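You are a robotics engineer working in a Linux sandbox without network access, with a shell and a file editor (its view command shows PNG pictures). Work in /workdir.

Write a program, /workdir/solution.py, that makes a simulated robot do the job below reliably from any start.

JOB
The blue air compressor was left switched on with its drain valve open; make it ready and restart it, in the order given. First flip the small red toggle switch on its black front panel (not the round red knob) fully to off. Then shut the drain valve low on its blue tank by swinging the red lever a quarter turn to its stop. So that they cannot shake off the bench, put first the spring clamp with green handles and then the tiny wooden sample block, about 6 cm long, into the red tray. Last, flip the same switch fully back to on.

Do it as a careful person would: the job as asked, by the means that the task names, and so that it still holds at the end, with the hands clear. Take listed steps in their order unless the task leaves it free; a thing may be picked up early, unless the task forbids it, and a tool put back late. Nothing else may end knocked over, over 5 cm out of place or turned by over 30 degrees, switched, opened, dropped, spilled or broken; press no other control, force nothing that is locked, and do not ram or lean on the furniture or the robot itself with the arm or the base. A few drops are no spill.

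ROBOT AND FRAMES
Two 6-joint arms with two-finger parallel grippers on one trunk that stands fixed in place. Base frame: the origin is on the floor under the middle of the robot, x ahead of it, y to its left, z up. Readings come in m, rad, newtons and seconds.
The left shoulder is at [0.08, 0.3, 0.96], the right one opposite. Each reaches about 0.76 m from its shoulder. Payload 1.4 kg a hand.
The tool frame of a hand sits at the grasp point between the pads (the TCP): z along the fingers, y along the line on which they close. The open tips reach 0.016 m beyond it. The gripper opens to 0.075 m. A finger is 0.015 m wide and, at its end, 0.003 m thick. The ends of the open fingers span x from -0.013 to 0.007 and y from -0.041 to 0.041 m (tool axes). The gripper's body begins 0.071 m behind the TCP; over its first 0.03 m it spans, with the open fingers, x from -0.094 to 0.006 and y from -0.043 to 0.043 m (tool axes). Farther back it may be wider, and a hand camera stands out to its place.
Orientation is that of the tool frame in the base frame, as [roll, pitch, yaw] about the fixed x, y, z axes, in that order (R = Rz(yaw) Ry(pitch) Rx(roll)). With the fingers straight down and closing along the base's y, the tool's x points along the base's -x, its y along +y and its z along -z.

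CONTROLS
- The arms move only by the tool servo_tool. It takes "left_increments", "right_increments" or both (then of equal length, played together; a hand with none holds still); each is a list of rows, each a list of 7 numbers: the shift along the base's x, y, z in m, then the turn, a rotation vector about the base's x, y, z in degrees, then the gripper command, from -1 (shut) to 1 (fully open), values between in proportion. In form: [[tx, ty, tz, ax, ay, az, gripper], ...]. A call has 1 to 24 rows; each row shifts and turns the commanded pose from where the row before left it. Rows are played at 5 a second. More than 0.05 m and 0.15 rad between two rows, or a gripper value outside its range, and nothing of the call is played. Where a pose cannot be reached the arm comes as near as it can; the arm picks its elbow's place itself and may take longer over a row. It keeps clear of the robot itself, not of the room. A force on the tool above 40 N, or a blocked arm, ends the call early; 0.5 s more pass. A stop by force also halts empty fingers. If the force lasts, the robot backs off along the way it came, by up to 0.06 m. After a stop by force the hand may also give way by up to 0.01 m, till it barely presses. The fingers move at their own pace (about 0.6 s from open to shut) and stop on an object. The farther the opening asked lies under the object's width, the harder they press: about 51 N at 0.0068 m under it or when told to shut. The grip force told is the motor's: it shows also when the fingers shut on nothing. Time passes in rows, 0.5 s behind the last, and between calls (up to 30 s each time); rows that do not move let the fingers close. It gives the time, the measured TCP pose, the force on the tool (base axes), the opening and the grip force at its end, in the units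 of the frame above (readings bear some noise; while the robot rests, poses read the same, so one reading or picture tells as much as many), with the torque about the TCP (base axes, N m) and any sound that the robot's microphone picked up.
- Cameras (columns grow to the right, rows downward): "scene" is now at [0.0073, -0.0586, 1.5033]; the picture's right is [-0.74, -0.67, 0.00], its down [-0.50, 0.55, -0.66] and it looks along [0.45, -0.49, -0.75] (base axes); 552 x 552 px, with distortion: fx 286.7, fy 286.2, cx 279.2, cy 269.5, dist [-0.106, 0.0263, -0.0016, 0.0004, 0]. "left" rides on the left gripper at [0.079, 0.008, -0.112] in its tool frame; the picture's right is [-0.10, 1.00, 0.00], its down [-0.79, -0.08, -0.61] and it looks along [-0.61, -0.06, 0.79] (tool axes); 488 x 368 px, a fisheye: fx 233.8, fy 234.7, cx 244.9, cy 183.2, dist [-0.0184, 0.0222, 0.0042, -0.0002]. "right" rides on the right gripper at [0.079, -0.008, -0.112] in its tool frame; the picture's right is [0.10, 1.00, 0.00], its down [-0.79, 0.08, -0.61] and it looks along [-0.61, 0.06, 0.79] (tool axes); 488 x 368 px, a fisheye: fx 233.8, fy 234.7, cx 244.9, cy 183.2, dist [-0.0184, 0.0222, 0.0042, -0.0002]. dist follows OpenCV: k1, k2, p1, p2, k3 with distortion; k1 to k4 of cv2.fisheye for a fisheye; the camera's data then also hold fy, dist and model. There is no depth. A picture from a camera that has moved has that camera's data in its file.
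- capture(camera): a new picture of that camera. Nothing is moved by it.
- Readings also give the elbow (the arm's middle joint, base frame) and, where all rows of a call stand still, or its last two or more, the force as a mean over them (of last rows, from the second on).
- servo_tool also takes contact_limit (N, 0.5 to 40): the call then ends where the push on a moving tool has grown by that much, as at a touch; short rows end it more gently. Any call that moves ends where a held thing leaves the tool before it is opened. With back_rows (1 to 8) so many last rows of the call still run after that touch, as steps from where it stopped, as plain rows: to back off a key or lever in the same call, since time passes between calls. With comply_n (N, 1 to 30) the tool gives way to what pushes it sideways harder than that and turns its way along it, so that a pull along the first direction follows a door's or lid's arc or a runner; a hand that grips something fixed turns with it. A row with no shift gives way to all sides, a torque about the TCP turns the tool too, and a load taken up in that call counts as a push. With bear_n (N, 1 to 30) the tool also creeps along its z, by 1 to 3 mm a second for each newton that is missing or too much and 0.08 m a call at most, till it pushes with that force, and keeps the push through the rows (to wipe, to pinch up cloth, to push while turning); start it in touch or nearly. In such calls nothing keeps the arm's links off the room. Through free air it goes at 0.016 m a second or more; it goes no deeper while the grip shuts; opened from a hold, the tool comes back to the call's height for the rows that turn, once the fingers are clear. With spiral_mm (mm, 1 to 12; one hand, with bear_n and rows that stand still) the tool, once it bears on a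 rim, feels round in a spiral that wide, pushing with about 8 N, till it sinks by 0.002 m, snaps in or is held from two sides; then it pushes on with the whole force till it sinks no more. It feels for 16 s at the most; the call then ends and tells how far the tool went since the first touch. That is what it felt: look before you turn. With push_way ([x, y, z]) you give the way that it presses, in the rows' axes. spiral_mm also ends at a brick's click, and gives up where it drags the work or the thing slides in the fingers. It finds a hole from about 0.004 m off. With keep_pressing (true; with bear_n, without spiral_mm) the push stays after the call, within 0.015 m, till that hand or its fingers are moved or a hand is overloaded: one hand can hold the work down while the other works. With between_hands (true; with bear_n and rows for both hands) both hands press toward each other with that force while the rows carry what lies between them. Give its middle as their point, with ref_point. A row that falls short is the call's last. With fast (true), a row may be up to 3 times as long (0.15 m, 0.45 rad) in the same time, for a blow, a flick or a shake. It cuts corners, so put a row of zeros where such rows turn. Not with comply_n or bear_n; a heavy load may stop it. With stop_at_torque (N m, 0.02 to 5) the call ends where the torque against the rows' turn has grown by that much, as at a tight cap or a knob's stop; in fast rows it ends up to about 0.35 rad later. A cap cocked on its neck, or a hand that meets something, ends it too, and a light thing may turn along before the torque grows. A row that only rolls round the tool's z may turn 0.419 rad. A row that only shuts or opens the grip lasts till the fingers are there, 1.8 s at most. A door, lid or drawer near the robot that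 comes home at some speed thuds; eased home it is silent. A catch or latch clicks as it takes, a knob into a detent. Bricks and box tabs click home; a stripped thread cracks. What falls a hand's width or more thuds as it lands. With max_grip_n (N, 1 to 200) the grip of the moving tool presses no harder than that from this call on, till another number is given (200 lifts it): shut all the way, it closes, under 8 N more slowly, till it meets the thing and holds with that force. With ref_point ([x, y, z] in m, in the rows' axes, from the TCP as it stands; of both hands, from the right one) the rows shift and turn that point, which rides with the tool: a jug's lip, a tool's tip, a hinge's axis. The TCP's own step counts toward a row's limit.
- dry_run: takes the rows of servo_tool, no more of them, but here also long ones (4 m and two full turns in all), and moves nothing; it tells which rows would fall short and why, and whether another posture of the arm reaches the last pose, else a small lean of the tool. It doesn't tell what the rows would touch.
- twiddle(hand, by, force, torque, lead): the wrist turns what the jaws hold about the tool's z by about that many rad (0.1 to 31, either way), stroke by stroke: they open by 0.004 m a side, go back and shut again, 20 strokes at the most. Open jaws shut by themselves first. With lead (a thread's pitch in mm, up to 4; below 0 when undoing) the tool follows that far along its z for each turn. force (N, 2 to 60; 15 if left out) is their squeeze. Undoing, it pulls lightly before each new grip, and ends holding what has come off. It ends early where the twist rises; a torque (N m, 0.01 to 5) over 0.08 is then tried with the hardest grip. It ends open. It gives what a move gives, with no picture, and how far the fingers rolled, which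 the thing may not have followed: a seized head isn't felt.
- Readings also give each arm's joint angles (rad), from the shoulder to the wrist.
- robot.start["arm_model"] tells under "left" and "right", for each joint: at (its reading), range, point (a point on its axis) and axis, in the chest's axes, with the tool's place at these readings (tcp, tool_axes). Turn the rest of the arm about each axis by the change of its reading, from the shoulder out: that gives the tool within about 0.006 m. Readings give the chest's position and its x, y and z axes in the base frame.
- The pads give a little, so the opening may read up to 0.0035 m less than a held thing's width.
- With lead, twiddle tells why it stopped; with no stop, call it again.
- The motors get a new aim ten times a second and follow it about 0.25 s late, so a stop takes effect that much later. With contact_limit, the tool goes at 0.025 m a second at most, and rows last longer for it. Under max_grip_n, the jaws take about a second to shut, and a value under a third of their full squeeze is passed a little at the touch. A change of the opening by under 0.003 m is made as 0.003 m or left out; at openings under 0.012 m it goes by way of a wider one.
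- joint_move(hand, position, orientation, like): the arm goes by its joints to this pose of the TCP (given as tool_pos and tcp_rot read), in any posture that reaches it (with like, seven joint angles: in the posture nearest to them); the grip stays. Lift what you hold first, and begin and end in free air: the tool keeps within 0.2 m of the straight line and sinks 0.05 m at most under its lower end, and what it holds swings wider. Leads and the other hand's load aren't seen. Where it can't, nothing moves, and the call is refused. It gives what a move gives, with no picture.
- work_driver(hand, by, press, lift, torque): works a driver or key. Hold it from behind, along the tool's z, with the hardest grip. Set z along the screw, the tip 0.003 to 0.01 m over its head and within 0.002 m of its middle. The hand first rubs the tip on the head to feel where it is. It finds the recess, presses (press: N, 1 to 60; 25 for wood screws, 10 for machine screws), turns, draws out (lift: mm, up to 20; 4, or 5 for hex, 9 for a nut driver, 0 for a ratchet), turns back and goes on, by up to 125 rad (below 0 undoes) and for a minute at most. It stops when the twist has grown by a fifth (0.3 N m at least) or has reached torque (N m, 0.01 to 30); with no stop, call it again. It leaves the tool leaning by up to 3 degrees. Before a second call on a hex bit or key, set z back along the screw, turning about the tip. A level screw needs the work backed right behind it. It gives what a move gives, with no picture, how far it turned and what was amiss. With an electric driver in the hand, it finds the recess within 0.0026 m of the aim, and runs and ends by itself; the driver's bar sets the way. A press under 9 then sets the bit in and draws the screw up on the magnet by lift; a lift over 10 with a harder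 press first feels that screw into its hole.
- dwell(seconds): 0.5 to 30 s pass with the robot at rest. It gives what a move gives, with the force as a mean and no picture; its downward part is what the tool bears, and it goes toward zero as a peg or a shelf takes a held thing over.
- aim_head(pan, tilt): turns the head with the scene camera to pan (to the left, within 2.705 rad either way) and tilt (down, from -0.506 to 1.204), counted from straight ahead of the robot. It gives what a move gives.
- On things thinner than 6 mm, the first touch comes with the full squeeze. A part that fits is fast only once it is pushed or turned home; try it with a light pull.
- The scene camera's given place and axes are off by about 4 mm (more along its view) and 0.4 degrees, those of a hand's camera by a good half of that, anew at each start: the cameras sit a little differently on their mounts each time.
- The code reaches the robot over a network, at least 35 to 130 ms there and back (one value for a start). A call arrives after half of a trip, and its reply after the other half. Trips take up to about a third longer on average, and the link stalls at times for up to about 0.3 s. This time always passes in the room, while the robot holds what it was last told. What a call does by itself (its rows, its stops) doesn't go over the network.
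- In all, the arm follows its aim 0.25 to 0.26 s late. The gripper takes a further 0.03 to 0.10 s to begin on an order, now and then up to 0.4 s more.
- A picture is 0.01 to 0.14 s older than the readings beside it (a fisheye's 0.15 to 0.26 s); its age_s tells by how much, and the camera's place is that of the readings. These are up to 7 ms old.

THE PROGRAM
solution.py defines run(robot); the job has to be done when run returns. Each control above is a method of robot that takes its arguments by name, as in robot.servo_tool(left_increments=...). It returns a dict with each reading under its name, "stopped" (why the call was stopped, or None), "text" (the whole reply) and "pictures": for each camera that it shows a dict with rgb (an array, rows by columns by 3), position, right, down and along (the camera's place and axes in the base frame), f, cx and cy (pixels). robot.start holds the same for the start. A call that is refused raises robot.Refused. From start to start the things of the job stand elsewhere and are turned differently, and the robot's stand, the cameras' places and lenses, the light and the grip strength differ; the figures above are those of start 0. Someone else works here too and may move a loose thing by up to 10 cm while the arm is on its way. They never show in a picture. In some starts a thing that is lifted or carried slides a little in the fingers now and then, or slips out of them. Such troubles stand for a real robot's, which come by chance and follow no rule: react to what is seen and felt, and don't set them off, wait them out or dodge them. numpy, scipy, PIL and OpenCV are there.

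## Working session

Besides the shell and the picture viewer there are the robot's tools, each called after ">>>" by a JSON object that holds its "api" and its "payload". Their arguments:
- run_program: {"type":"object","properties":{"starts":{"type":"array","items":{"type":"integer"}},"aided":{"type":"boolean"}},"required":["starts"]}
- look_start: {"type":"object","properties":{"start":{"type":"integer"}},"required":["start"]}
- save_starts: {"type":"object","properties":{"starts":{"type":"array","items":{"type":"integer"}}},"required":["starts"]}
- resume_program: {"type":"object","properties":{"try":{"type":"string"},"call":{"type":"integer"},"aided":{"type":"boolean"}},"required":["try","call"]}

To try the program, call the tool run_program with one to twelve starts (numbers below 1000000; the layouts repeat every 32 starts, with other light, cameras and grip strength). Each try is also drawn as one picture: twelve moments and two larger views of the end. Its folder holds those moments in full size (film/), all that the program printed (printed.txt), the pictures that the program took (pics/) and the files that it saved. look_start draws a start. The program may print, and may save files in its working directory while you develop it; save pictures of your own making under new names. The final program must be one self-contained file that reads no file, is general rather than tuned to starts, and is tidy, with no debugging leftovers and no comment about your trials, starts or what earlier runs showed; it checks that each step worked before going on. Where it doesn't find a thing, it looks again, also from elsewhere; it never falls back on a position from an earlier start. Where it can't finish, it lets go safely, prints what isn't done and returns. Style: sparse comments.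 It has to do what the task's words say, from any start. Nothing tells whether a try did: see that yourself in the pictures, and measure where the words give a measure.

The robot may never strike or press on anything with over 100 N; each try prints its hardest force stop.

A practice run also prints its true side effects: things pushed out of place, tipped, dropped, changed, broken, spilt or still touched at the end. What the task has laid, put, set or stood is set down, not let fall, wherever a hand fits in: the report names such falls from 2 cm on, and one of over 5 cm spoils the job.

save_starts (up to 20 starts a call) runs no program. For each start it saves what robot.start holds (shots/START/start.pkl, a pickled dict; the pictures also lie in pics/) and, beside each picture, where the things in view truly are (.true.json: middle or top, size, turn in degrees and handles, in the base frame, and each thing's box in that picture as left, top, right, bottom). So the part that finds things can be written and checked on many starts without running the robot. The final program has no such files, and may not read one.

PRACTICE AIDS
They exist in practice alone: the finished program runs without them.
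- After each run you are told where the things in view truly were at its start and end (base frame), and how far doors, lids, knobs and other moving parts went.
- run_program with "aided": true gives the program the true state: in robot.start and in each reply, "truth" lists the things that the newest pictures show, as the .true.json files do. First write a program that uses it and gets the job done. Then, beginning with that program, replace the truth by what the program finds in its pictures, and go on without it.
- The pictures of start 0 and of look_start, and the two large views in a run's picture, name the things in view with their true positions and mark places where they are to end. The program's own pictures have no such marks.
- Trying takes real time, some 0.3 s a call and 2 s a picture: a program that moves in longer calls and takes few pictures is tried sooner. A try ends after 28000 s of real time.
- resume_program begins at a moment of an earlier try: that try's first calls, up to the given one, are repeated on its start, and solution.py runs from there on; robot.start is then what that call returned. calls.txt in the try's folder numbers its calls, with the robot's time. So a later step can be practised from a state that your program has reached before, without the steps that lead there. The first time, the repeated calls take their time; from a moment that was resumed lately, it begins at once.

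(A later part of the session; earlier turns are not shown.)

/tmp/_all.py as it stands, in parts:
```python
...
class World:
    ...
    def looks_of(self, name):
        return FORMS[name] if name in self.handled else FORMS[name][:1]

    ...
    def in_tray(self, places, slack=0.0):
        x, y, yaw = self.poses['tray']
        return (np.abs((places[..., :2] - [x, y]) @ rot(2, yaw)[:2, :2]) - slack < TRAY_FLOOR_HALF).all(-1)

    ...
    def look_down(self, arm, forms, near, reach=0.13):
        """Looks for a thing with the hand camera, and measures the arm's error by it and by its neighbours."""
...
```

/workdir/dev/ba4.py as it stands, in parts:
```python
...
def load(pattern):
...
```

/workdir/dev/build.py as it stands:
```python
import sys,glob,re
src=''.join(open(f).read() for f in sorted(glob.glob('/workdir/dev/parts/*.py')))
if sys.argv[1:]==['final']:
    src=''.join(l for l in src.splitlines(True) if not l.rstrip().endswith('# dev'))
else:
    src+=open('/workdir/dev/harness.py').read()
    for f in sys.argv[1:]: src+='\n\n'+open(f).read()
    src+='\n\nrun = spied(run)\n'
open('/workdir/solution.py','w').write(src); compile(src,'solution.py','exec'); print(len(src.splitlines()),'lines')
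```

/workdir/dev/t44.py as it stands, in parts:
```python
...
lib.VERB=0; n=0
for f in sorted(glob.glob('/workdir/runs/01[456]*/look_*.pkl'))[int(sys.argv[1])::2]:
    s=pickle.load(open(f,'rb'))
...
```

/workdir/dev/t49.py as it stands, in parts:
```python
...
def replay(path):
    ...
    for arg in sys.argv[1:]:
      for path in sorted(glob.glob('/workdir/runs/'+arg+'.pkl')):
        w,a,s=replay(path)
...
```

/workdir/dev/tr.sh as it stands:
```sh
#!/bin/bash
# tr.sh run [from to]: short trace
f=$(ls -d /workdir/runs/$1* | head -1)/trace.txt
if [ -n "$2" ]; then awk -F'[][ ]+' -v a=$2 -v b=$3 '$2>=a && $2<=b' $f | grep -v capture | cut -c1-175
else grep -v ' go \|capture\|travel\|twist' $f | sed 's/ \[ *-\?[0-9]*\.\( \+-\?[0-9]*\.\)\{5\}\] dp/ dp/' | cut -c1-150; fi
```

View /tmp/m1.png

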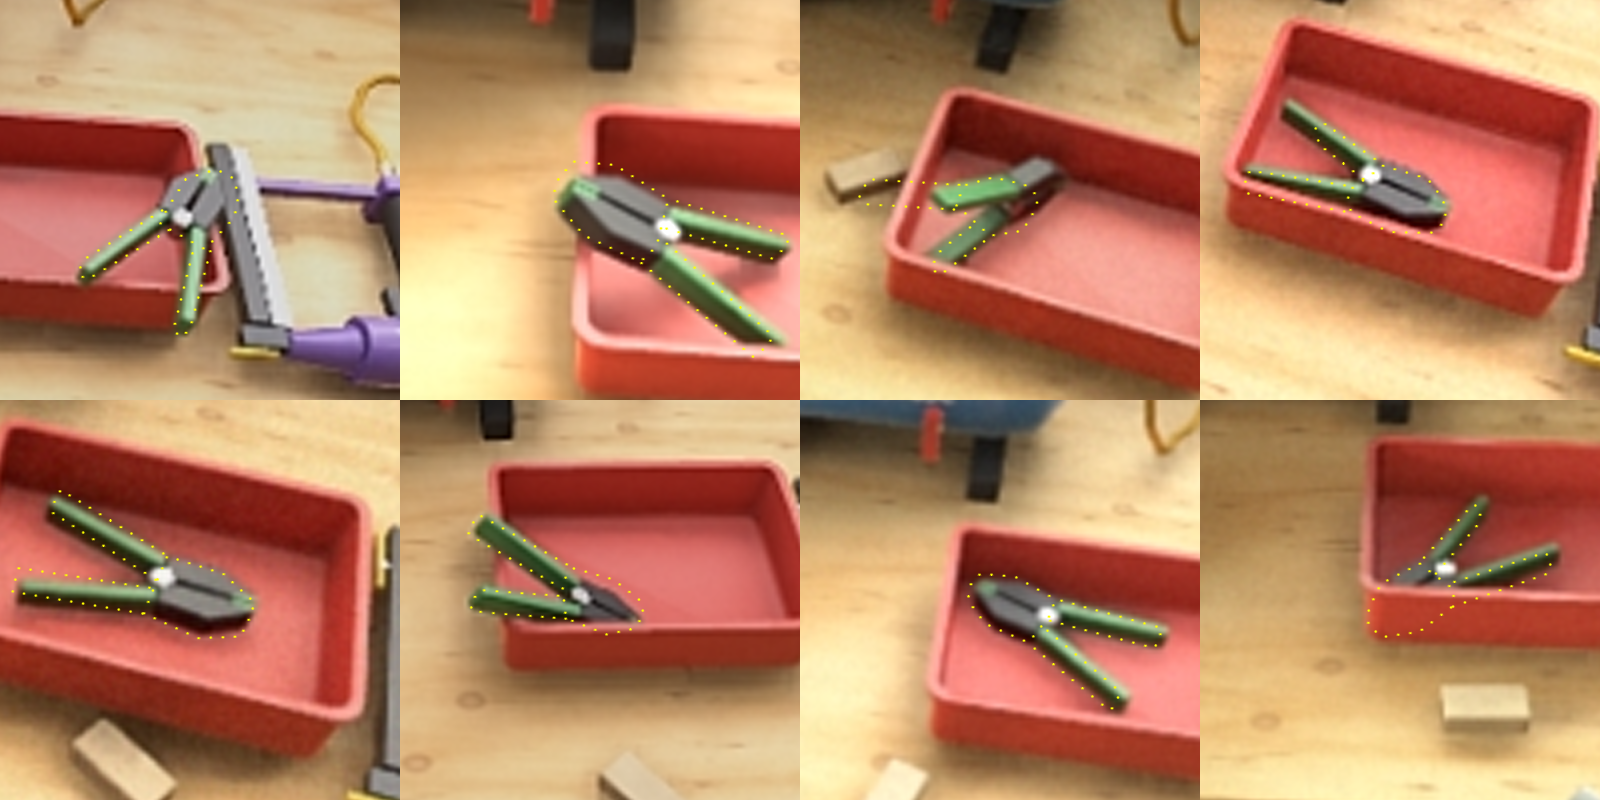

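```bash
cd /workdir/dev; cat > t52.py <<'E'
from t49 import *
for path in sorted(glob.glob('/workdir/runs/'+sys.argv[1]+'/look_*.pkl')):
    s=pickle.load(open(path,'rb'))
    if s['name']!='clamp' or 'camera' not in s or s['load']: continue
    w,a,s=replay(path)
    if not w.in_tray(s['near']): continue
    w.handled.add('clamp'); t=time.time()
    print(path[14:], end=' -> ')
    w.look_down(a,w.looks_of('clamp'),s['near'],0.13)
E
(timeout 570 python t52.py '020*' > /tmp/a.txt 2>&1 &  timeout 570 python t52.py '01[56]*' > /tmp/b.txt 2>&1; wait); cat /tmp/a.txt /tmp/b.txt | sed 's/ \[ *-\?[0-9]*\.\( \+-\?[0-9]*\.\)\{5\}\] dp/ dp/' | cut -c1-200
```

```text
020_start11/look_119.pkl -> look clamp left 1.06 []  marks 5 dp [ 2. -7. 16.] change [-1. -1.  0.] off 6 -3 1
020_start13/look_133.pkl -> look clamp right 0.74 []  marks 6 dp [ 16.  -2. -20.] change [13. 10. -3.] off 12 21 -2
020_start14/look_159.pkl -> look clamp right 1.09 []  marks 6 dp [-4. -2. -4.] change [ 2.  1. -1.] off -4 3 0
020_start17/look_115.pkl -> look clamp left 1.09 []  marks 6 dp [  4.   3. -10.] change [6. 5. 3.] off 9 8 1
020_start19/look_150.pkl -> look clamp right 1.07 []  marks 6 dp [-0.  4. -3.] change [-2. -0. -0.] off 2 6 -1
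020_start26/look_153.pkl -> look clamp left 0.90 [] EDGE marks 0 dp [ 8.  7. -9.] change [ 5.  0. 16.] off -19 -2 1
020_start26/look_165.pkl -> look clamp left 0.85 [] EDGE marks 6 dp [ 13.   5. -15.] change [52. 38. 98.] off -16 -2 0
020_start26/look_180.pkl -> look clamp left 0.84 [] EDGE marks 6 dp [ 11.   7. -14.] change [20. 15. 97.] off -16 -0 -1
020_start26/look_197.pkl -> look clamp left 0.91 [] EDGE marks 0 dp [ 9.  7. -9.] change [ 6.  1. 15.] off -18 -3 0
020_start26/look_209.pkl -> look clamp left 0.82 [] EDGE marks 6 dp [ 13.   7. -15.] change [52. 38. 98.] off -16 -1 0
020_start26/look_224.pkl -> look clamp left 0.81 [] EDGE marks 0 dp [ 7.  6. -7.] change [19. 13. 98.] off -17 -4 0
020_start26/look_241.pkl -> look clamp left 0.92 [] EDGE marks 0 dp [  7.   7. -13.] change [ 1.  6. 14.] off -22 -1 0
020_start26/look_253.pkl -> look clamp left 0.81 [] EDGE marks 6 dp [ 13.   7. -15.] change [52. 38. 98.] off -16 -1 0
020_start26/look_268.pkl -> look clamp left 0.80 [] EDGE marks 6 dp [ 11.   7. -13.] change [19. 17. 97.] off -16 0 -0
020_start26/look_285.pkl -> look clamp left 0.90 [] EDGE marks 0 dp [ 9.  7. -9.] change [ 4.  5. 13.] off -18 -3 0
020_start26/look_297.pkl -> look clamp left 0.77 [] EDGE marks 0 dp [ 9.  5. -7.] change [52. 34. 99.] off -17 -5 1
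020_start26/look_312.pkl -> look clamp left 0.80 [] EDGE marks 0 dp [ 7.  6. -7.] change [17. 13. 98.] off -17 -3 0
020_start4/look_111.pkl -> look clamp left 1.12 []  marks 0 dp [-10.   0.  -8.] change [ 2. -1.  0.] off -8 -12 0
015_start1/look_138.pkl -> look clamp left 1.08 []  marks 0 dp [6. 1. 4.] change [ 0. -1.  0.] off 9 2 -0
015_start10/look_115.pkl -> look clamp right 1.05 []  marks 6 dp [  5.  14. -16.] change [-1. -4. -0.] off -2 -3 2
015_start12/look_117.pkl -> look clamp left 1.06 []  marks 0 dp [ 4. -6.  1.] change [ 1.  0. -0.] off 11 -13 1
015_start25/look_179.pkl -> look clamp right 1.04 []  marks 6 dp [-5. -0. -7.] change [-0. -4.  1.] off -3 2 0
015_start26/look_164.pkl -> look clamp left 1.11 []  marks 6 dp [ 7. 10. -8.] change [3. 3. 3.] off 5 6 -1
015_start30/look_146.pkl -> look clamp right 1.04 []  marks 6 dp [-0.  2.  6.] change [1. 1. 1.] off 4 -0 -1
015_start7/look_112.pkl -> look clamp left 0.92 []  marks 0 dp [-5.  3. -4.] change [ 1. -1. -0.] off -9 10 -1
015_start9/look_119.pkl -> look clamp right 1.06 []  marks 6 dp [ 7.  6. -2.] change [5. 1. 1.] off 10 4 0
016_start11/look_165.pkl -> look clamp left 0.91 [25.  2. 24.]  marks 6 dp [-12. -13.  12.] change [-24.  13.   5.] off -3 7 9
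016_start11/look_168.pkl -> look clamp left 0.88 [26.  1. 20.]  marks 6 dp [ -9. -11.  12.] change [-28.   4.  -4.] off -6 -1 1
016_start20/look_153.pkl -> look clamp left 1.00 []  marks 6 dp [-5.  5. -2.] change [ 8. -1.  3.] off -4 3 1
016_start22/look_147.pkl -> look clamp right 1.06 []  marks 6 dp [-1.  5.  4.] change [ 6. -3. -3.] off 2 2 -0
016_start24/look_236.pkl -> look clamp right 1.12 []  marks 6 dp [ 6. 14. 11.] change [-1.  0. -2.] off 6 15 2
016_start26/look_115.pkl -> look clamp left 0.73 []  marks 0 dp [ 7.  2. -6.] change [12. -5.  0.] off 11 -10 1
016_start29/look_213.pkl -> look clamp left 1.09 []  marks 0 dp [ 0. -0. -1.] change [ 1. -1. -0.] off 3 -3 -0
016_start5/look_123.pkl -> look clamp left 1.07 []  marks 6 dp [-3. -0. -5.] change [5. 2. 2.] off 1 2 2
016_start6/look_111.pkl -> look clamp left 0.94 []  marks 6 dp [  7. -10.   2.] change [-0. -1. -0.] off 8 2 -1
```

```bash
cd /workdir
python dev/build.py; python -c "import solution"
```

```text
1703 lines
```

>>> {"api": "run_program", "payload": {"starts": [2,26,37,38,52,61,18,21], "aided": true}}

```text
start 2: the program ran to its end; ended at 363 s after 208 calls; force stops 0; side effects: none; picture: runs/023_start2/film.png
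truly, at the start (base frame, m): compressor switch middle [0.731, 0.03, 1.064], turned to 24.0 degrees (shut -24.0, open 24.0); tank drain valve middle [0.737, 0.06, 0.951], turned to 90.0 degrees (shut 0.0, open 90.0); spring clamp middle [0.493, 0.161, 0.89], turned -113.0 degrees; reject tray middle [0.558, -0.095, 0.91], turned 90.0 degrees; oak sample middle [0.409, -0.001, 0.889], turned 176.0 degrees; nailer safety nose middle [0.44, -0.242, 0.906], slid to -0.0 (shut 0.0, open 0.006); spring clamp handle middle [0.454, 0.168, 0.89], turned to -0.0 degrees (shut 0.0, open 38.0); brad nailer middle [0.537, -0.345, 0.906], turned 90.0 degrees; newel block middle [0.53, 0.35, 0.924], turned -10.0 degrees; nailer magazine middle [0.56, -0.251, 0.904], slid to 0.0 (shut 0.0, open 0.11); pulls drawer middle [0.564, -0.173, 0.761], slid to 0.0 (shut 0.0, open 0.328); hinges drawer middle [0.564, 0.443, 0.761], slid to 0.0 (shut 0.0, open 0.328); nailer magazine catch middle [0.625, -0.236, 0.906], turned to -0.0 degrees (shut 0.0, open 14.0); niche back middle [0.43, -0.7, 0.886], turned -93.0 degrees
truly, at the end (base frame, m): compressor switch middle [0.732, 0.029, 1.064], turned to 24.0 degrees (shut -24.0, open 24.0); tank drain valve middle [0.738, 0.04, 0.931], turned to -0.0 degrees (shut 0.0, open 90.0); spring clamp middle [0.552, -0.098, 0.894], turned 61.0 degrees; reject tray middle [0.558, -0.095, 0.91], turned 90.0 degrees; oak sample middle [0.535, -0.041, 0.893], turned -135.0 degrees; vise jaw middle [0.32, 0.65, 0.955], slid to 0.0493 (shut 0.0, open 0.1); vise screw middle [0.251, 0.618, 0.888], turned to 3547.5 degrees (shut 0.0, open 7200.0); nailer trigger middle [0.494, -0.365, 0.906], slid to -0.0 (shut 0.0, open 0.006); brad nailer middle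 [0.537, -0.345, 0.906], turned 90.0 degrees; nailer safety nose middle [0.44, -0.242, 0.906], slid to -0.0 (shut 0.0, open 0.006); newel block middle [0.53, 0.35, 0.924], turned -10.0 degrees; niche back middle [0.43, -0.7, 0.886], turned -93.0 degrees; nailer magazine middle [0.56, -0.251, 0.904], slid to 0.0 (shut 0.0, open 0.11); staple gun lever middle [0.631, -0.754, 1.004], turned to -0.0 degrees (shut 0.0, open 24.0)
truly, parts that move: compressor switch turns from -24 (shut) to 24 (open) degrees: 24 at the start, -24 to 24 on the way, 24 at the end; tank drain valve turns from 0 (shut) to 90 (open) degrees: 90 at the start, -0 to 90 on the way, -0 at the end; nailer safety nose slides from 0 (shut) to 6 (open) mm: -0 at the start, -0 to -0 on the way, -0 at the end; spring clamp handle turns from 0 (shut) to 38 (open) degrees: -0 at the start, -0 to -0 on the way, -0 at the end; nailer magazine slides from 0 (shut) to 110 (open) mm: 0 at the start, 0 to 0 on the way, 0 at the end; pulls drawer slides from 0 (shut) to 328 (open) mm: 0 at the start, 0 to 0 on the way, 0 at the end; hinges drawer slides from 0 (shut) to 328 (open) mm: 0 at the start, 0 to 0 on the way, 0 at the end; nailer magazine catch turns from 0 (shut) to 14 (open) degrees: -0 at the start, -0 to -0 on the way, -0 at the end
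Done: switch off
Done: drain valve shut
Done: clamp into the tray
Done: block into the tray
Done: switch on

start 26: the program ran to its end; ended at 286 s after 164 calls; force stops 0; side effects: none; picture: runs/023_start26/film.png
truly, at the start (base frame, m): compressor switch middle [0.731, 0.13, 1.064], turned to 24.0 degrees (shut -24.0, open 24.0); tank drain valve middle [0.737, 0.16, 0.951], turned to 90.0 degrees (shut 0.0, open 90.0); spring clamp middle [0.446, 0.373, 0.89], turned -5.0 degrees; reject tray middle [0.558, 0.005, 0.91], turned 90.0 degrees; oak sample middle [0.524, 0.211, 0.889], turned 58.0 degrees; spring clamp handle middle [0.451, 0.333, 0.89], turned to -0.0 degrees (shut 0.0, open 38.0); nailer trigger middle [0.494, -0.265, 0.906], slid to -0.0 (shut 0.0, open 0.006); brad nailer middle [0.537, -0.245, 0.906], turned 90.0 degrees; nailer safety nose middle [0.44, -0.142, 0.906], slid to -0.0 (shut 0.0, open 0.006); newel block middle [0.53, 0.45, 0.924], turned -10.0 degrees; nailer magazine middle [0.56, -0.151, 0.904], slid to 0.0 (shut 0.0, open 0.11); niche back middle [0.43, -0.6, 0.886], turned -93.0 degrees; nailer magazine catch middle [0.625, -0.136, 0.906], turned to -0.0 degrees (shut 0.0, open 14.0); pulls drawer middle [0.564, -0.073, 0.761], slid to 0.0 (shut 0.0, open 0.328); hinges drawer middle [0.564, 0.543, 0.761], slid to 0.0 (shut 0.0, open 0.328)
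truly, at the end (base frame, m): compressor switch middle [0.731, 0.13, 1.064], turned to 24.0 degrees (shut -24.0, open 24.0); tank drain valve middle [0.737, 0.141, 0.931], turned to -0.0 degrees (shut 0.0, open 90.0); spring clamp middle [0.608, 0.023, 0.894], turned -76.0 degrees; reject tray middle [0.558, 0.005, 0.91], turned 90.0 degrees; oak sample middle [0.53, -0.039, 0.893], turned 89.0 degrees; vise jaw middle [0.32, 0.75, 0.955], slid to 0.0493 (shut 0.0, open 0.1); vise screw middle [0.251, 0.718, 0.888], turned to 3547.5 degrees (shut 0.0, open 7200.0); niche back middle [0.43, -0.6, 0.886], turned -93.0 degrees; brad nailer middle [0.537, -0.245, 0.906], turned 90.0 degrees; nailer trigger middle [0.494, -0.265, 0.906], slid to -0.0 (shut 0.0, open 0.006); staple gun lever middle [0.631, -0.654, 1.004], turned to -0.0 degrees (shut 0.0, open 24.0); newel block middle [0.53, 0.45, 0.924], turned -10.0 degrees; staple gun middle [0.63, -0.658, 0.927], turned -100.0 degrees; nailer safety nose middle [0.44, -0.142, 0.906], slid to -0.0 (shut 0.0, open 0.006)
truly, parts that move: compressor switch turns from -24 (shut) to 24 (open) degrees: 24 at the start, -24 to 24 on the way, 24 at the end; tank drain valve turns from 0 (shut) to 90 (open) degrees: 90 at the start, -0 to 90 on the way, -0 at the end; spring clamp handle turns from 0 (shut) to 38 (open) degrees: -0 at the start, -0 to -0 on the way, -0 at the end; nailer trigger slides from 0 (shut) to 6 (open) mm: -0 at the start, -0 to -0 on the way, -0 at the end; nailer safety nose slides from 0 (shut) to 6 (open) mm: -0 at the start, -0 to -0 on the way, -0 at the end; nailer magazine slides from 0 (shut) to 110 (open) mm: 0 at the start, 0 to 0 on the way, 0 at the end; nailer magazine catch turns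 from 0 (shut) to 14 (open) degrees: -0 at the start, -0 to -0 on the way, -0 at the end; pulls drawer slides from 0 (shut) to 328 (open) mm: 0 at the start, 0 to 0 on the way, 0 at the end
Done: switch off
Done: drain valve shut
Done: clamp into the tray
Done: block into the tray
Done: switch on

start 37: the program ran to its end; ended at 379 s after 161 calls; force stops 0; side effects: none; picture: runs/023_start37/film.png
truly, at the start (base frame, m): compressor switch middle [0.731, 0.13, 1.064], turned to 24.0 degrees (shut -24.0, open 24.0); tank drain valve middle [0.737, 0.16, 0.951], turned to 90.0 degrees (shut 0.0, open 90.0); spring clamp middle [0.371, 0.266, 0.89], turned -64.0 degrees; reject tray middle [0.558, 0.005, 0.91], turned 90.0 degrees; oak sample middle [0.576, 0.171, 0.889], turned 133.0 degrees; spring clamp handle middle [0.339, 0.241, 0.89], turned to -0.0 degrees (shut 0.0, open 38.0); nailer trigger middle [0.494, -0.265, 0.906], slid to -0.0 (shut 0.0, open 0.006); brad nailer middle [0.537, -0.245, 0.906], turned 90.0 degrees; nailer safety nose middle [0.44, -0.142, 0.906], slid to -0.0 (shut 0.0, open 0.006); newel block middle [0.53, 0.45, 0.924], turned -10.0 degrees; nailer magazine middle [0.56, -0.151, 0.904], slid to 0.0 (shut 0.0, open 0.11); niche back middle [0.43, -0.6, 0.886], turned -93.0 degrees; hinges drawer middle [0.564, 0.543, 0.761], slid to 0.0 (shut 0.0, open 0.328); nailer magazine catch middle [0.625, -0.136, 0.906], turned to -0.0 degrees (shut 0.0, open 14.0); pulls drawer middle [0.564, -0.073, 0.761], slid to 0.0 (shut 0.0, open 0.328)
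truly, at the end (base frame, m): compressor switch middle [0.731, 0.13, 1.052], turned to -24.0 degrees (shut -24.0, open 24.0); tank drain valve middle [0.738, 0.14, 0.931], turned to -0.0 degrees (shut 0.0, open 90.0); spring clamp middle [0.371, 0.266, 0.89], turned -64.0 degrees; reject tray middle [0.558, 0.005, 0.91], turned 90.0 degrees; oak sample middle [0.576, 0.171, 0.889], turned 133.0 degrees; vise jaw middle [0.32, 0.75, 0.955], slid to 0.0493 (shut 0.0, open 0.1); vise screw middle [0.251, 0.718, 0.888], turned to 3547.5 degrees (shut 0.0, open 7200.0); niche back middle [0.43, -0.6, 0.886], turned -93.0 degrees; brad nailer middle [0.537, -0.245, 0.906], turned 90.0 degrees; nailer trigger middle [0.494, -0.265, 0.906], slid to -0.0 (shut 0.0, open 0.006); staple gun lever middle [0.631, -0.654, 1.004], turned to -0.0 degrees (shut 0.0, open 24.0); newel block middle [0.53, 0.45, 0.924], turned -10.0 degrees; nailer safety nose middle [0.44, -0.142, 0.906], slid to -0.0 (shut 0.0, open 0.006); staple gun middle [0.63, -0.658, 0.927], turned -100.0 degrees
truly, parts that move: compressor switch turns from -24 (shut) to 24 (open) degrees: 24 at the start, -24 to 24 on the way, -24 at the end; tank drain valve turns from 0 (shut) to 90 (open) degrees: 90 at the start, -0 to 90 on the way, -0 at the end; spring clamp handle turns from 0 (shut) to 38 (open) degrees: -0 at the start, -0 to -0 on the way, -0 at the end; nailer trigger slides from 0 (shut) to 6 (open) mm: -0 at the start, -0 to -0 on the way, -0 at the end; nailer safety nose slides from 0 (shut) to 6 (open) mm: -0 at the start, -0 to -0 on the way, -0 at the end; nailer magazine slides from 0 (shut) to 110 (open) mm: 0 at the start, 0 to 0 on the way, 0 at the end; hinges drawer slides from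 0 (shut) to 328 (open) mm: 0 at the start, 0 to 0 on the way, 0 at the end; nailer magazine catch turns from 0 (shut) to 14 (open) degrees: -0 at the start, -0 to -0 on the way, -0 at the end
Done: switch off
Done: drain valve shut
Trouble: the left arm was stopped on its way
Trying again: the left arm was stopped on its way
Trying again: the left arm was stopped on its way
Trying again: the left arm was stopped on its way
Trying again: the left arm was stopped on its way
Trying again: the left arm was stopped on its way
Trying again: the left arm was stopped on its way
Trying again: the left arm was stopped on its way
Trying again: the left arm was stopped on its way
Trying again: the left arm was stopped on its way
Trying again: the left arm was stopped on its way
Trying again: the left arm was stopped on its way
Trying again: the left arm was stopped on its way
Trying again: the left arm was stopped on its way
Trying again: the left arm was stopped on its way
Trouble: the clamp did not get into the tray
Trouble: the left arm was stopped on its way
Trying again: the left arm was stopped on its way
Trying again: the left arm was stopped on its way
Trying again: the left arm was stopped on its way
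Trying again: the left arm was stopped on its way
Trying again: the left arm was stopped on its way
Trying again: the left arm was stopped on its way
Trying again: the left arm was stopped on its way
Trying again: the left arm was stopped on its way
Trying again: the left arm was stopped on its way
Trying again: the left arm was stopped on its way
Trying again: the left arm was stopped on its way
Trying again: the left arm was stopped on its way
Trying again: the left arm was stopped on its way
Trying again: the left arm was stopped on its way
Trouble: the clamp did not get into the tray
Trouble: the left arm was stopped on its way
Not done: clamp into the tray, block into the tray, switch on

start 38: the program ran to its end; ended at 855 s after 378 calls; force stops 0; side effects: none; picture: runs/023_start38/film.png
truly, at the start (base frame, m): compressor switch middle [0.681, 0.08, 1.064], turned to 24.0 degrees (shut -24.0, open 24.0); tank drain valve middle [0.687, 0.11, 0.951], turned to 90.0 degrees (shut 0.0, open 90.0); spring clamp middle [0.528, 0.253, 0.89], turned -39.0 degrees; reject tray middle [0.508, -0.045, 0.91], turned 90.0 degrees; oak sample middle [0.38, -0.048, 0.889], turned 57.0 degrees; newel block middle [0.48, 0.4, 0.924], turned -10.0 degrees; spring clamp handle middle [0.51, 0.217, 0.89], turned to -0.0 degrees (shut 0.0, open 38.0); niche back middle [0.38, -0.65, 0.886], turned -93.0 degrees; nailer trigger middle [0.444, -0.315, 0.906], slid to -0.0 (shut 0.0, open 0.006); brad nailer middle [0.487, -0.295, 0.906], turned 90.0 degrees; nailer safety nose middle [0.39, -0.192, 0.906], slid to -0.0 (shut 0.0, open 0.006); safety valve ring middle [0.675, 0.27, 1.058], slid to -0.0 (shut 0.0, open 0.008); hinges drawer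 middle [0.514, 0.493, 0.761], slid to 0.0 (shut 0.0, open 0.328); nailer magazine middle [0.51, -0.201, 0.904], slid to 0.0 (shut 0.0, open 0.11); air regulator knob middle [0.685, 0.17, 1.058], turned to 45.0 degrees (shut -90.0, open 90.0); vise screw middle [0.201, 0.668, 0.888], turned to 3547.5 degrees (shut 0.0, open 7200.0)
truly, at the end (base frame, m): compressor switch middle [0.681, 0.08, 1.052], turned to -24.0 degrees (shut -24.0, open 24.0); tank drain valve middle [0.688, 0.09, 0.931], turned to -0.0 degrees (shut 0.0, open 90.0); spring clamp middle [0.548, -0.029, 0.894], turned -76.0 degrees; reject tray middle [0.508, -0.045, 0.91], turned 90.0 degrees; oak sample middle [0.38, -0.048, 0.889], turned 57.0 degrees; vise jaw middle [0.27, 0.7, 0.955], slid to 0.0493 (shut 0.0, open 0.1); brad nailer middle [0.487, -0.295, 0.906], turned 90.0 degrees; nailer trigger middle [0.444, -0.315, 0.906], slid to -0.0 (shut 0.0, open 0.006); vise screw middle [0.201, 0.668, 0.888], turned to 3547.5 degrees (shut 0.0, open 7200.0); nailer safety nose middle [0.39, -0.192, 0.906], slid to -0.0 (shut 0.0, open 0.006); nailer magazine middle [0.51, -0.201, 0.904], slid to 0.0 (shut 0.0, open 0.11); newel block middle [0.48, 0.4, 0.924], turned -10.0 degrees; niche back middle [0.38, -0.65, 0.886], turned -93.0 degrees; staple gun lever middle [0.581, -0.704, 1.004], turned to -0.0 degrees (shut 0.0, open 24.0); nailer magazine catch middle [0.575, -0.186, 0.906], turned to -0.0 degrees (shut 0.0, open 14.0); staple gun middle [0.58, -0.708, 0.927], turned -100.0 degrees
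truly, parts that move: compressor switch turns from -24 (shut) to 24 (open) degrees: 24 at the start, -24 to 24 on the way, -24 at the end; tank drain valve turns from 0 (shut) to 90 (open) degrees: 90 at the start, -0 to 90 on the way, -0 at the end; spring clamp handle turns from 0 (shut) to 38 (open) degrees: -0 at the start, -0 to -0 on the way, -0 at the end; nailer trigger slides from 0 (shut) to 6 (open) mm: -0 at the start, -0 to -0 on the way, -0 at the end; nailer safety nose slides from 0 (shut) to 6 (open) mm: -0 at the start, -0 to -0 on the way, -0 at the end; safety valve ring slides from 0 (shut) to 8 (open) mm: -0 at the start, -0 to -0 on the way, -0 at the end; hinges drawer slides from 0 (shut) to 328 (open) mm: 0 at the start, 0 to 0 on the way, 0 at the end; nailer magazine slides from 0 (shut) to 110 (open) mm: 0 at the start, 0 to 0 on the way, 0 at the end
Done: switch off
Done: drain valve shut
Done: clamp into the tray
Trying again: the block is out of reach
Trying again: the block is out of reach
Trying again: the block is out of reach
Trying again: the block is out of reach
Trying again: the block is out of reach
Trying again: the block is out of reach
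Trying again: the block is out of reach
Trying again: the block is out of reach
Trouble: the block did not get into the tray
Trying again: the block is out of reach
Trying again: the block is out of reach
Trying again: the block is out of reach
Trying again: the block is out of reach
Trying again: the block is out of reach
Trying again: the block is out of reach
Trying again: the block is out of reach
Trying again: the block is out of reach
Trying again: the block is out of reach
Trouble: the block did not get into the tray
Trying again: the block is out of reach
Trying again: the block is out of reach
Trying again: the block is out of reach
Trying again: the block is out of reach
Trying again: the block is out of reach
Trying again: the block is out of reach
Trying again: the block is out of reach
Trying again: the block is out of reach
Trying again: the block is out of reach
Trying again: the block is out of reach
Trying again: the block is out of reach
Trouble: the block did not get into the tray
Trying again: the block is out of reach
Trying again: the block is out of reach
Trying again: the block is out of reach
Trying again: the block is out of reach
Trying again: the block is out of reach
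Trying again: the block is out of reach
Trying again: the block is out of reach
Trying again: the block is out of reach
Trouble: the block did not get into the tray
Not done: block into the tray, switch on

start 52: the program ran to its end; ended at 312 s after 173 calls; force stops 0; side effects: none; picture: runs/023_start52/film.png
truly, at the start (base frame, m): compressor switch middle [0.731, 0.13, 1.064], turned to 24.0 degrees (shut -24.0, open 24.0); tank drain valve middle [0.737, 0.16, 0.951], turned to 90.0 degrees (shut 0.0, open 90.0); spring clamp middle [0.366, 0.176, 0.89], turned -102.0 degrees; reject tray middle [0.558, 0.005, 0.91], turned 90.0 degrees; oak sample middle [0.416, 0.046, 0.889], turned -142.0 degrees; nailer trigger middle [0.494, -0.265, 0.906], slid to -0.0 (shut 0.0, open 0.006); brad nailer middle [0.537, -0.245, 0.906], turned 90.0 degrees; spring clamp handle middle [0.326, 0.175, 0.89], turned to -0.0 degrees (shut 0.0, open 38.0); nailer safety nose middle [0.44, -0.142, 0.906], slid to -0.0 (shut 0.0, open 0.006); newel block middle [0.53, 0.45, 0.924], turned -10.0 degrees; nailer magazine middle [0.56, -0.151, 0.904], slid to 0.0 (shut 0.0, open 0.11); niche back middle [0.43, -0.6, 0.886], turned -93.0 degrees; hinges drawer middle [0.564, 0.543, 0.761], slid to 0.0 (shut 0.0, open 0.328); nailer magazine catch middle [0.625, -0.136, 0.906], turned to -0.0 degrees (shut 0.0, open 14.0); pulls drawer middle [0.564, -0.073, 0.761], slid to 0.0 (shut 0.0, open 0.328)
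truly, at the end (base frame, m): compressor switch middle [0.731, 0.13, 1.064], turned to 24.0 degrees (shut -24.0, open 24.0); tank drain valve middle [0.737, 0.141, 0.931], turned to -0.0 degrees (shut 0.0, open 90.0); spring clamp middle [0.603, 0.021, 0.894], turned -76.0 degrees; reject tray middle [0.558, 0.005, 0.91], turned 90.0 degrees; oak sample middle [0.522, -0.049, 0.893], turned -180.0 degrees; vise jaw middle [0.32, 0.75, 0.955], slid to 0.0493 (shut 0.0, open 0.1); vise screw middle [0.251, 0.718, 0.888], turned to 3547.5 degrees (shut 0.0, open 7200.0); brad nailer middle [0.537, -0.245, 0.906], turned 90.0 degrees; nailer trigger middle [0.494, -0.265, 0.906], slid to -0.0 (shut 0.0, open 0.006); niche back middle [0.43, -0.6, 0.886], turned -93.0 degrees; staple gun lever middle [0.631, -0.654, 1.004], turned to -0.0 degrees (shut 0.0, open 24.0); newel block middle [0.53, 0.45, 0.924], turned -10.0 degrees; nailer safety nose middle [0.44, -0.142, 0.906], slid to -0.0 (shut 0.0, open 0.006); nailer magazine middle [0.56, -0.151, 0.904], slid to 0.0 (shut 0.0, open 0.11); staple gun middle [0.63, -0.658, 0.927], turned -100.0 degrees
truly, parts that move: compressor switch turns from -24 (shut) to 24 (open) degrees: 24 at the start, -24 to 24 on the way, 24 at the end; tank drain valve turns from 0 (shut) to 90 (open) degrees: 90 at the start, -0 to 90 on the way, -0 at the end; nailer trigger slides from 0 (shut) to 6 (open) mm: -0 at the start, -0 to -0 on the way, -0 at the end; spring clamp handle turns from 0 (shut) to 38 (open) degrees: -0 at the start, -0 to -0 on the way, -0 at the end; nailer safety nose slides from 0 (shut) to 6 (open) mm: -0 at the start, -0 to -0 on the way, -0 at the end; nailer magazine slides from 0 (shut) to 110 (open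) mm: 0 at the start, 0 to 0 on the way, 0 at the end; hinges drawer slides from 0 (shut) to 328 (open) mm: 0 at the start, 0 to 0 on the way, 0 at the end; nailer magazine catch turns from 0 (shut) to 14 (open) degrees: -0 at the start, -0 to -0 on the way, -0 at the end
Done: switch off
Done: drain valve shut
Done: clamp into the tray
Done: block into the tray
Done: switch on

start 61: the program ran to its end; ended at 381 s after 229 calls; force stops 0; side effects: none; picture: runs/023_start61/film.png
truly, at the start (base frame, m): compressor switch middle [0.731, 0.13, 1.064], turned to 24.0 degrees (shut -24.0, open 24.0); tank drain valve middle [0.737, 0.16, 0.951], turned to 90.0 degrees (shut 0.0, open 90.0); spring clamp middle [0.545, 0.279, 0.89], turned 81.0 degrees; reject tray middle [0.558, 0.005, 0.91], turned 90.0 degrees; oak sample middle [0.36, 0.147, 0.889], turned 70.0 degrees; nailer trigger middle [0.494, -0.265, 0.906], slid to -0.0 (shut 0.0, open 0.006); brad nailer middle [0.537, -0.245, 0.906], turned 90.0 degrees; nailer safety nose middle [0.44, -0.142, 0.906], slid to -0.0 (shut 0.0, open 0.006); newel block middle [0.53, 0.45, 0.924], turned -10.0 degrees; spring clamp handle middle [0.586, 0.281, 0.89], turned to -0.0 degrees (shut 0.0, open 38.0); nailer magazine middle [0.56, -0.151, 0.904], slid to 0.0 (shut 0.0, open 0.11); niche back middle [0.43, -0.6, 0.886], turned -93.0 degrees; nailer magazine catch middle [0.625, -0.136, 0.906], turned to -0.0 degrees (shut 0.0, open 14.0); pulls drawer middle [0.564, -0.073, 0.761], slid to 0.0 (shut 0.0, open 0.328); hinges drawer middle [0.564, 0.543, 0.761], slid to 0.0 (shut 0.0, open 0.328)
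truly, at the end (base frame, m): compressor switch middle [0.731, 0.13, 1.064], turned to 24.0 degrees (shut -24.0, open 24.0); tank drain valve middle [0.738, 0.14, 0.931], turned to -0.0 degrees (shut 0.0, open 90.0); spring clamp middle [0.551, 0.011, 0.894], turned 89.0 degrees; reject tray middle [0.558, 0.005, 0.91], turned 90.0 degrees; oak sample middle [0.505, 0.05, 0.893], turned 90.0 degrees; vise jaw middle [0.32, 0.75, 0.955], slid to 0.0493 (shut 0.0, open 0.1); vise screw middle [0.251, 0.718, 0.888], turned to 3547.5 degrees (shut 0.0, open 7200.0); niche back middle [0.43, -0.6, 0.886], turned -93.0 degrees; staple gun lever middle [0.631, -0.654, 1.004], turned to -0.0 degrees (shut 0.0, open 24.0); brad nailer middle [0.537, -0.245, 0.906], turned 90.0 degrees; nailer trigger middle [0.494, -0.265, 0.906], slid to -0.0 (shut 0.0, open 0.006); newel block middle [0.53, 0.45, 0.924], turned -10.0 degrees; staple gun middle [0.63, -0.658, 0.927], turned -100.0 degrees
truly, parts that move: compressor switch turns from -24 (shut) to 24 (open) degrees: 24 at the start, -24 to 24 on the way, 24 at the end; tank drain valve turns from 0 (shut) to 90 (open) degrees: 90 at the start, -0 to 90 on the way, -0 at the end; nailer trigger slides from 0 (shut) to 6 (open) mm: -0 at the start, -0 to -0 on the way, -0 at the end; nailer safety nose slides from 0 (shut) to 6 (open) mm: -0 at the start, -0 to -0 on the way, -0 at the end; spring clamp handle turns from 0 (shut) to 38 (open) degrees: -0 at the start, -0 to -0 on the way, -0 at the end; nailer magazine slides from 0 (shut) to 110 (open) mm: 0 at the start, 0 to 0 on the way, 0 at the end; nailer magazine catch turns from 0 (shut) to 14 (open) degrees: -0 at the start, -0 to -0 on the way, -0 at the end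; pulls drawer slides from 0 (shut) to 328 (open) mm: 0 at the start, 0 to 0 on the way, 0 at the end
Done: switch off
Done: drain valve shut
Done: clamp into the tray
Done: block into the tray
Done: switch on

start 18: the program ran to its end; ended at 325 s after 182 calls; force stops 0; side effects: none; picture: runs/023_start18/film.png
truly, at the start (base frame, m): compressor switch middle [0.681, 0.03, 1.064], turned to 24.0 degrees (shut -24.0, open 24.0); tank drain valve middle [0.687, 0.06, 0.951], turned to 90.0 degrees (shut 0.0, open 90.0); spring clamp middle [0.374, 0.169, 0.89], turned 67.0 degrees; reject tray middle [0.508, -0.095, 0.91], turned 90.0 degrees; oak sample middle [0.352, -0.025, 0.889], turned -144.0 degrees; spring clamp handle middle [0.414, 0.162, 0.89], turned to -0.0 degrees (shut 0.0, open 38.0); nailer trigger middle [0.444, -0.365, 0.906], slid to -0.0 (shut 0.0, open 0.006); brad nailer middle [0.487, -0.345, 0.906], turned 90.0 degrees; newel block middle [0.48, 0.35, 0.924], turned -10.0 degrees; nailer safety nose middle [0.39, -0.242, 0.906], slid to -0.0 (shut 0.0, open 0.006); niche back middle [0.38, -0.7, 0.886], turned -93.0 degrees; nailer magazine middle [0.51, -0.251, 0.904], slid to 0.0 (shut 0.0, open 0.11); safety valve ring middle [0.675, 0.22, 1.058], slid to -0.0 (shut 0.0, open 0.008); hinges drawer middle [0.514, 0.443, 0.761], slid to 0.0 (shut 0.0, open 0.328); nailer magazine catch middle [0.575, -0.236, 0.906], turned to -0.0 degrees (shut 0.0, open 14.0); air regulator knob middle [0.685, 0.12, 1.058], turned to 45.0 degrees (shut -90.0, open 90.0)
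truly, at the end (base frame, m): compressor switch middle [0.681, 0.03, 1.064], turned to 24.0 degrees (shut -24.0, open 24.0); tank drain valve middle [0.688, 0.04, 0.931], turned to -0.0 degrees (shut 0.0, open 90.0); spring clamp middle [0.512, -0.097, 0.894], turned 61.0 degrees; reject tray middle [0.508, -0.095, 0.91], turned 90.0 degrees; oak sample middle [0.496, -0.036, 0.893], turned -90.0 degrees; vise jaw middle [0.27, 0.65, 0.955], slid to 0.0493 (shut 0.0, open 0.1); brad nailer middle [0.487, -0.345, 0.906], turned 90.0 degrees; nailer trigger middle [0.444, -0.365, 0.906], slid to -0.0 (shut 0.0, open 0.006); nailer safety nose middle [0.39, -0.242, 0.906], slid to -0.0 (shut 0.0, open 0.006); nailer magazine middle [0.51, -0.251, 0.904], slid to 0.0 (shut 0.0, open 0.11); vise screw middle [0.201, 0.618, 0.888], turned to 3547.5 degrees (shut 0.0, open 7200.0); newel block middle [0.48, 0.35, 0.924], turned -10.0 degrees; nailer magazine catch middle [0.575, -0.236, 0.906], turned to -0.0 degrees (shut 0.0, open 14.0); niche back middle [0.38, -0.7, 0.886], turned -93.0 degrees; staple gun lever middle [0.581, -0.754, 1.004], turned to -0.0 degrees (shut 0.0, open 24.0); spring clamp handle middle [0.551, -0.109, 0.894], turned to -0.0 degrees (shut 0.0, open 38.0)
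truly, parts that move: compressor switch turns from -24 (shut) to 24 (open) degrees: 24 at the start, -24 to 24 on the way, 24 at the end; tank drain valve turns from 0 (shut) to 90 (open) degrees: 90 at the start, -0 to 90 on the way, -0 at the end; spring clamp handle turns from 0 (shut) to 38 (open) degrees: -0 at the start, -0 to -0 on the way, -0 at the end; nailer trigger slides from 0 (shut) to 6 (open) mm: -0 at the start, -0 to -0 on the way, -0 at the end; nailer safety nose slides from 0 (shut) to 6 (open) mm: -0 at the start, -0 to -0 on the way, -0 at the end; nailer magazine slides from 0 (shut) to 110 (open) mm: 0 at the start, 0 to 0 on the way, 0 at the end; safety valve ring slides from 0 (shut) to 8 (open) mm: -0 at the start, -0 to -0 on the way, -0 at the end; hinges drawer slides from 0 (shut) to 328 (open) mm: 0 at the start, 0 to 0 on the way, 0 at the end
Done: switch off
Done: drain valve shut
Done: clamp into the tray
Done: block into the tray
Done: switch on

start 21: the program ran to its end; ended at 399 s after 211 calls; force stops 0; side effects: none; picture: runs/023_start21/film.png
truly, at the start (base frame, m): compressor switch middle [0.681, -0.02, 1.064], turned to 24.0 degrees (shut -24.0, open 24.0); tank drain valve middle [0.687, 0.01, 0.951], turned to 90.0 degrees (shut 0.0, open 90.0); spring clamp middle [0.489, 0.123, 0.89], turned 151.0 degrees; reject tray middle [0.508, -0.145, 0.91], turned 90.0 degrees; oak sample middle [0.353, -0.149, 0.889], turned -166.0 degrees; newel block middle [0.48, 0.3, 0.924], turned -10.0 degrees; nailer trigger middle [0.444, -0.415, 0.906], slid to -0.0 (shut 0.0, open 0.006); brad nailer middle [0.487, -0.395, 0.906], turned 90.0 degrees; nailer safety nose middle [0.39,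 -0.292, 0.906], slid to -0.0 (shut 0.0, open 0.006); spring clamp handle middle [0.501, 0.161, 0.89], turned to -0.0 degrees (shut 0.0, open 38.0); vise jaw middle [0.27, 0.6, 0.955], slid to 0.0493 (shut 0.0, open 0.1); vise screw middle [0.201, 0.568, 0.888], turned to 3547.5 degrees (shut 0.0, open 7200.0); nailer magazine middle [0.51, -0.301, 0.904], slid to 0.0 (shut 0.0, open 0.11); niche back middle [0.38, -0.75, 0.886], turned -93.0 degrees; hinges drawer middle [0.514, 0.393, 0.761], slid to 0.0 (shut 0.0, open 0.328); safety valve ring middle [0.675, 0.17, 1.058], slid to -0.0 (shut 0.0, open 0.008)
truly, at the end (base frame, m): compressor switch middle [0.681, -0.02, 1.064], turned to 24.0 degrees (shut -24.0, open 24.0); tank drain valve middle [0.688, -0.01, 0.931], turned to -0.0 degrees (shut 0.0, open 90.0); spring clamp middle [0.553, -0.144, 0.894], turned -90.0 degrees; reject tray middle [0.508, -0.145, 0.91], turned 90.0 degrees; oak sample middle [0.465, -0.187, 0.893], turned 90.0 degrees; vise jaw middle [0.27, 0.6, 0.955], slid to 0.0493 (shut 0.0, open 0.1); nailer trigger middle [0.444, -0.415, 0.906], slid to -0.0 (shut 0.0, open 0.006); brad nailer middle [0.487, -0.395, 0.906], turned 90.0 degrees; nailer safety nose middle [0.39, -0.292, 0.906], slid to -0.0 (shut 0.0, open 0.006); vise screw middle [0.201, 0.568, 0.888], turned to 3547.5 degrees (shut 0.0, open 7200.0); newel block middle [0.48, 0.302, 0.924], turned -9.0 degrees; nailer magazine middle [0.51, -0.301, 0.904], slid to 0.0 (shut 0.0, open 0.11); nailer magazine catch middle [0.575, -0.286, 0.906], turned to -0.0 degrees (shut 0.0, open 14.0); niche back middle [0.38, -0.75, 0.886], turned -93.0 degrees; staple gun lever middle [0.581, -0.804, 1.004], turned to -0.0 degrees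 (shut 0.0, open 24.0)
truly, parts that move: compressor switch turns from -24 (shut) to 24 (open) degrees: 24 at the start, -24 to 24 on the way, 24 at the end; tank drain valve turns from 0 (shut) to 90 (open) degrees: 90 at the start, -0 to 90 on the way, -0 at the end; nailer trigger slides from 0 (shut) to 6 (open) mm: -0 at the start, -0 to -0 on the way, -0 at the end; nailer safety nose slides from 0 (shut) to 6 (open) mm: -0 at the start, -0 to -0 on the way, -0 at the end; spring clamp handle turns from 0 (shut) to 38 (open) degrees: -0 at the start, -0 to -0 on the way, -0 at the end; vise jaw slides from 0 (shut) to 100 (open) mm: 49.3 at the start, 49.3 to 49.3 on the way, 49.3 at the end; vise screw turns from 0 (shut) to 7200 (open) degrees: 3547.5 at the start, 3547.5 to 3547.5 on the way, 3547.5 at the end; nailer magazine slides from 0 (shut) to 110 (open) mm: 0 at the start, 0 to 0 on the way, 0 at the end
Done: switch off
Done: drain valve shut
Done: clamp into the tray
Done: block into the tray
Done: switch on
```

```bash
cd /workdir
dev/tr.sh 023_start37 | head -60; echo; grep -n 'BLOCKED\|STOPPED' runs/023_start37/trace.txt | head -5
```

```text
[ 11  20.9] spot tray [1. 0. 0. 0.] off 3 4 -0
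[ 11  20.9] spot timber [0.9  0.89 0.   0.  ] off 7 2 2
[ 11  20.9] spot clamp [0.92 0.   0.   0.  ] off 4 3 -3
[ 11  20.9] spot block [0.97 0.96 0.51 0.  ] off 4 1 -1
[ 11  20.9] stroke switch left from 24: cost 1.02 ypr [  0.   2. -90.] sw 0 lead 22 turn 17 open 0.037 gaps [ 2. 30. 64.]
[ 15  41.3] panel left dp [ -0.   1. -12.] angles [29.4 87.8] true 23.9 90.0 [1.  1.  0.9 1.  0.  0.5 0.7] [1. 1.]
[ 18  43.7] panel left dp [ -1.  -2. -12.] angles [29.2 89.1] true 23.9 90.0 [1.  1.  0.8 1.  0.  0.6 0.6] [1. 1.]
[ 23  50.0] pinched 0.0068 force [-1.  -0.1  1.1]
[ 28  54.7]    ! servo_tool {'heard': 'click'} None
[ 30  57.1] pressed [-3. 33. 23. 99. -2. 19.] [-2.   0.   4.6]
[ 35  61.9] panel left dp [ -0.  -1. -14.] angles [-25.4  88.6] true -24.0 90.0 [1.  1.  1.  1.  0.  0.5 0.7] [1. 1.]
[ 35  61.9] stroke valve left from 89: cost 4.36 ypr [ -10.   12. -100.] sw 0 lead 81 turn 40 open 0.071 gaps [ 3. 18. 28.]
[ 38  66.8] panel left dp [ -4.  -3. -13.] angles [-25.4  89. ] true -24.0 90.0 [0.7 1.  0.9 0.8 0.9 0.8 0.6] [1. 1.]
[ 41  69.2] panel left dp [ -3.  -1. -13.] angles [-29.4  90.2] true -24.0 90.0 [0.9 1.  0.9 0.5 0.9 0.9 0.6] [1. 1.]
[ 45  74.7] pinched 0.0525 force [-3.3  0.2  1.5]
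[ 58  87.9] panel left dp [ -4.  -3. -13.] angles [-26.4  53.8] true -24.0 55.0 [0.7 1.  0.9 0.8 0.9 0.7 0.6] [1. 1.]
[ 58  87.9] stroke valve left from 54: cost 3.24 ypr [ -15.   12. -100.] sw 0 lead 47 turn 40 open 0.071 gaps [ 2. 15. 24.]
[ 61  91.8] panel left dp [ -4.  -3. -13.] angles [-25.9  53.4] true -24.0 55.0 [0.7 1.  0.9 0.8 1.  0.8 0.6] [1. 1.]
[ 65  95.3] panel left dp [ -3.  -1. -13.] angles [-29.5  52. ] true -24.0 55.0 [0.8 1.  0.8 0.5 0.9 0.9 0.5] [1. 1.]
[ 69 100.8] pinched 0.0151 force [-4.6  0.7  0.5]
[ 76 109.0] BLOCKED
[ 80 112.2] panel left dp [ -4.  -4. -13.] angles [-25.7  -3.2] true -24.0 -0.0 [0.7 1.  1.  0.8 1.  0.8 0.5] [1.  0.9]
[ 82 119.7] BLOCKED
[ 89 126.8] spot tray [1. 0. 0. 0.] off 2 4 -0
[ 89 126.8] spot clamp [0.98 0.9  0.   0.  ] off 5 2 -2
[ 89 126.8] spot block [1.   1.   0.53 0.  ] off 4 1 -2
[ 92 137.9] spot tray [1. 0. 0. 0.] off 2 3 -0
[ 92 137.9] spot block [1. 1. 0. 0.] off 4 1 -1
[ 92 137.9] spot clamp [0.97 0.9  0.   0.  ] off 5 2 -2
[ 92 137.9] carry clamp left cost 4.80 pick 1.88 lay 2.92 (best 2.92) lean -24 tilt 0 width 0.009  
[ 93 155.9] BLOCKED
[ 94 156.7] carry clamp left cost 4.63 pick 1.70 lay 2.92 (best 2.92) lean -24 tilt 0 width 0.009  
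[ 95 163.2] BLOCKED
[ 96 164.0] carry clamp left cost 4.63 pick 1.71 lay 2.92 (best 2.92) lean -24 tilt 0 width 0.009  
[ 97 169.9] BLOCKED
[ 98 170.7] carry clamp left cost 4.63 pick 1.71 lay 2.92 (best 2.92) lean -24 tilt 0 width 0.009  
[ 99 178.0] BLOCKED
[100 178.8] carry clamp left cost 4.63 pick 1.70 lay 2.92 (best 2.92) lean -24 tilt 0 width 0.009  
[101 185.5] BLOCKED
[102 186.3] carry clamp left cost 4.63 pick 1.70 lay 2.92 (best 2.92) lean -24 tilt 0 width 0.009  
[103 193.1] BLOCKED
[104 193.9] carry clamp left cost 4.63 pick 1.70 lay 2.92 (best 2.92) lean -24 tilt 0 width 0.009  
[105 201.0] BLOCKED
[106 201.8] carry clamp left cost 4.63 pick 1.70 lay 2.92 (best 2.92) lean -24 tilt 0 width 0.009  
[107 208.7] BLOCKED
[108 209.4] carry clamp left cost 4.63 pick 1.70 lay 2.92 (best 2.92) lean -24 tilt 0 width 0.009  
[109 215.7] BLOCKED
[110 216.5] carry clamp left cost 4.63 pick 1.70 lay 2.92 (best 2.92) lean -24 tilt 0 width 0.009  
[111 222.7] BLOCKED
[112 223.6] carry clamp left cost 4.63 pick 1.70 lay 2.92 (best 2.92) lean -24 tilt 0 width 0.009  
[113 230.2] BLOCKED
[114 231.0] carry clamp left cost 4.63 pick 1.70 lay 2.92 (best 2.92) lean -24 tilt 0 width 0.009  
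[115 237.2] BLOCKED
[116 238.0] carry clamp left cost 4.63 pick 1.70 lay 2.92 (best 2.92) lean -24 tilt 0 width 0.009  
[117 244.0] BLOCKED
[118 244.7] carry clamp left cost 4.63 pick 1.70 lay 2.92 (best 2.92) lean -24 tilt 0 width 0.009  
[119 250.6] BLOCKED
[121 255.4] BLOCKED
[128 262.3] spot tray [1. 0. 0. 0.] off 2 4 -0
[128 262.3] spot clamp [0.97 0.9  0.   0.  ] off 5 2 -2

75:[ 76 109.0] BLOCKED
81:[ 82 119.7] BLOCKED
94:[ 93 155.9] BLOCKED
98:[ 95 163.2] BLOCKED
102:[ 97 169.9] BLOCKED
```

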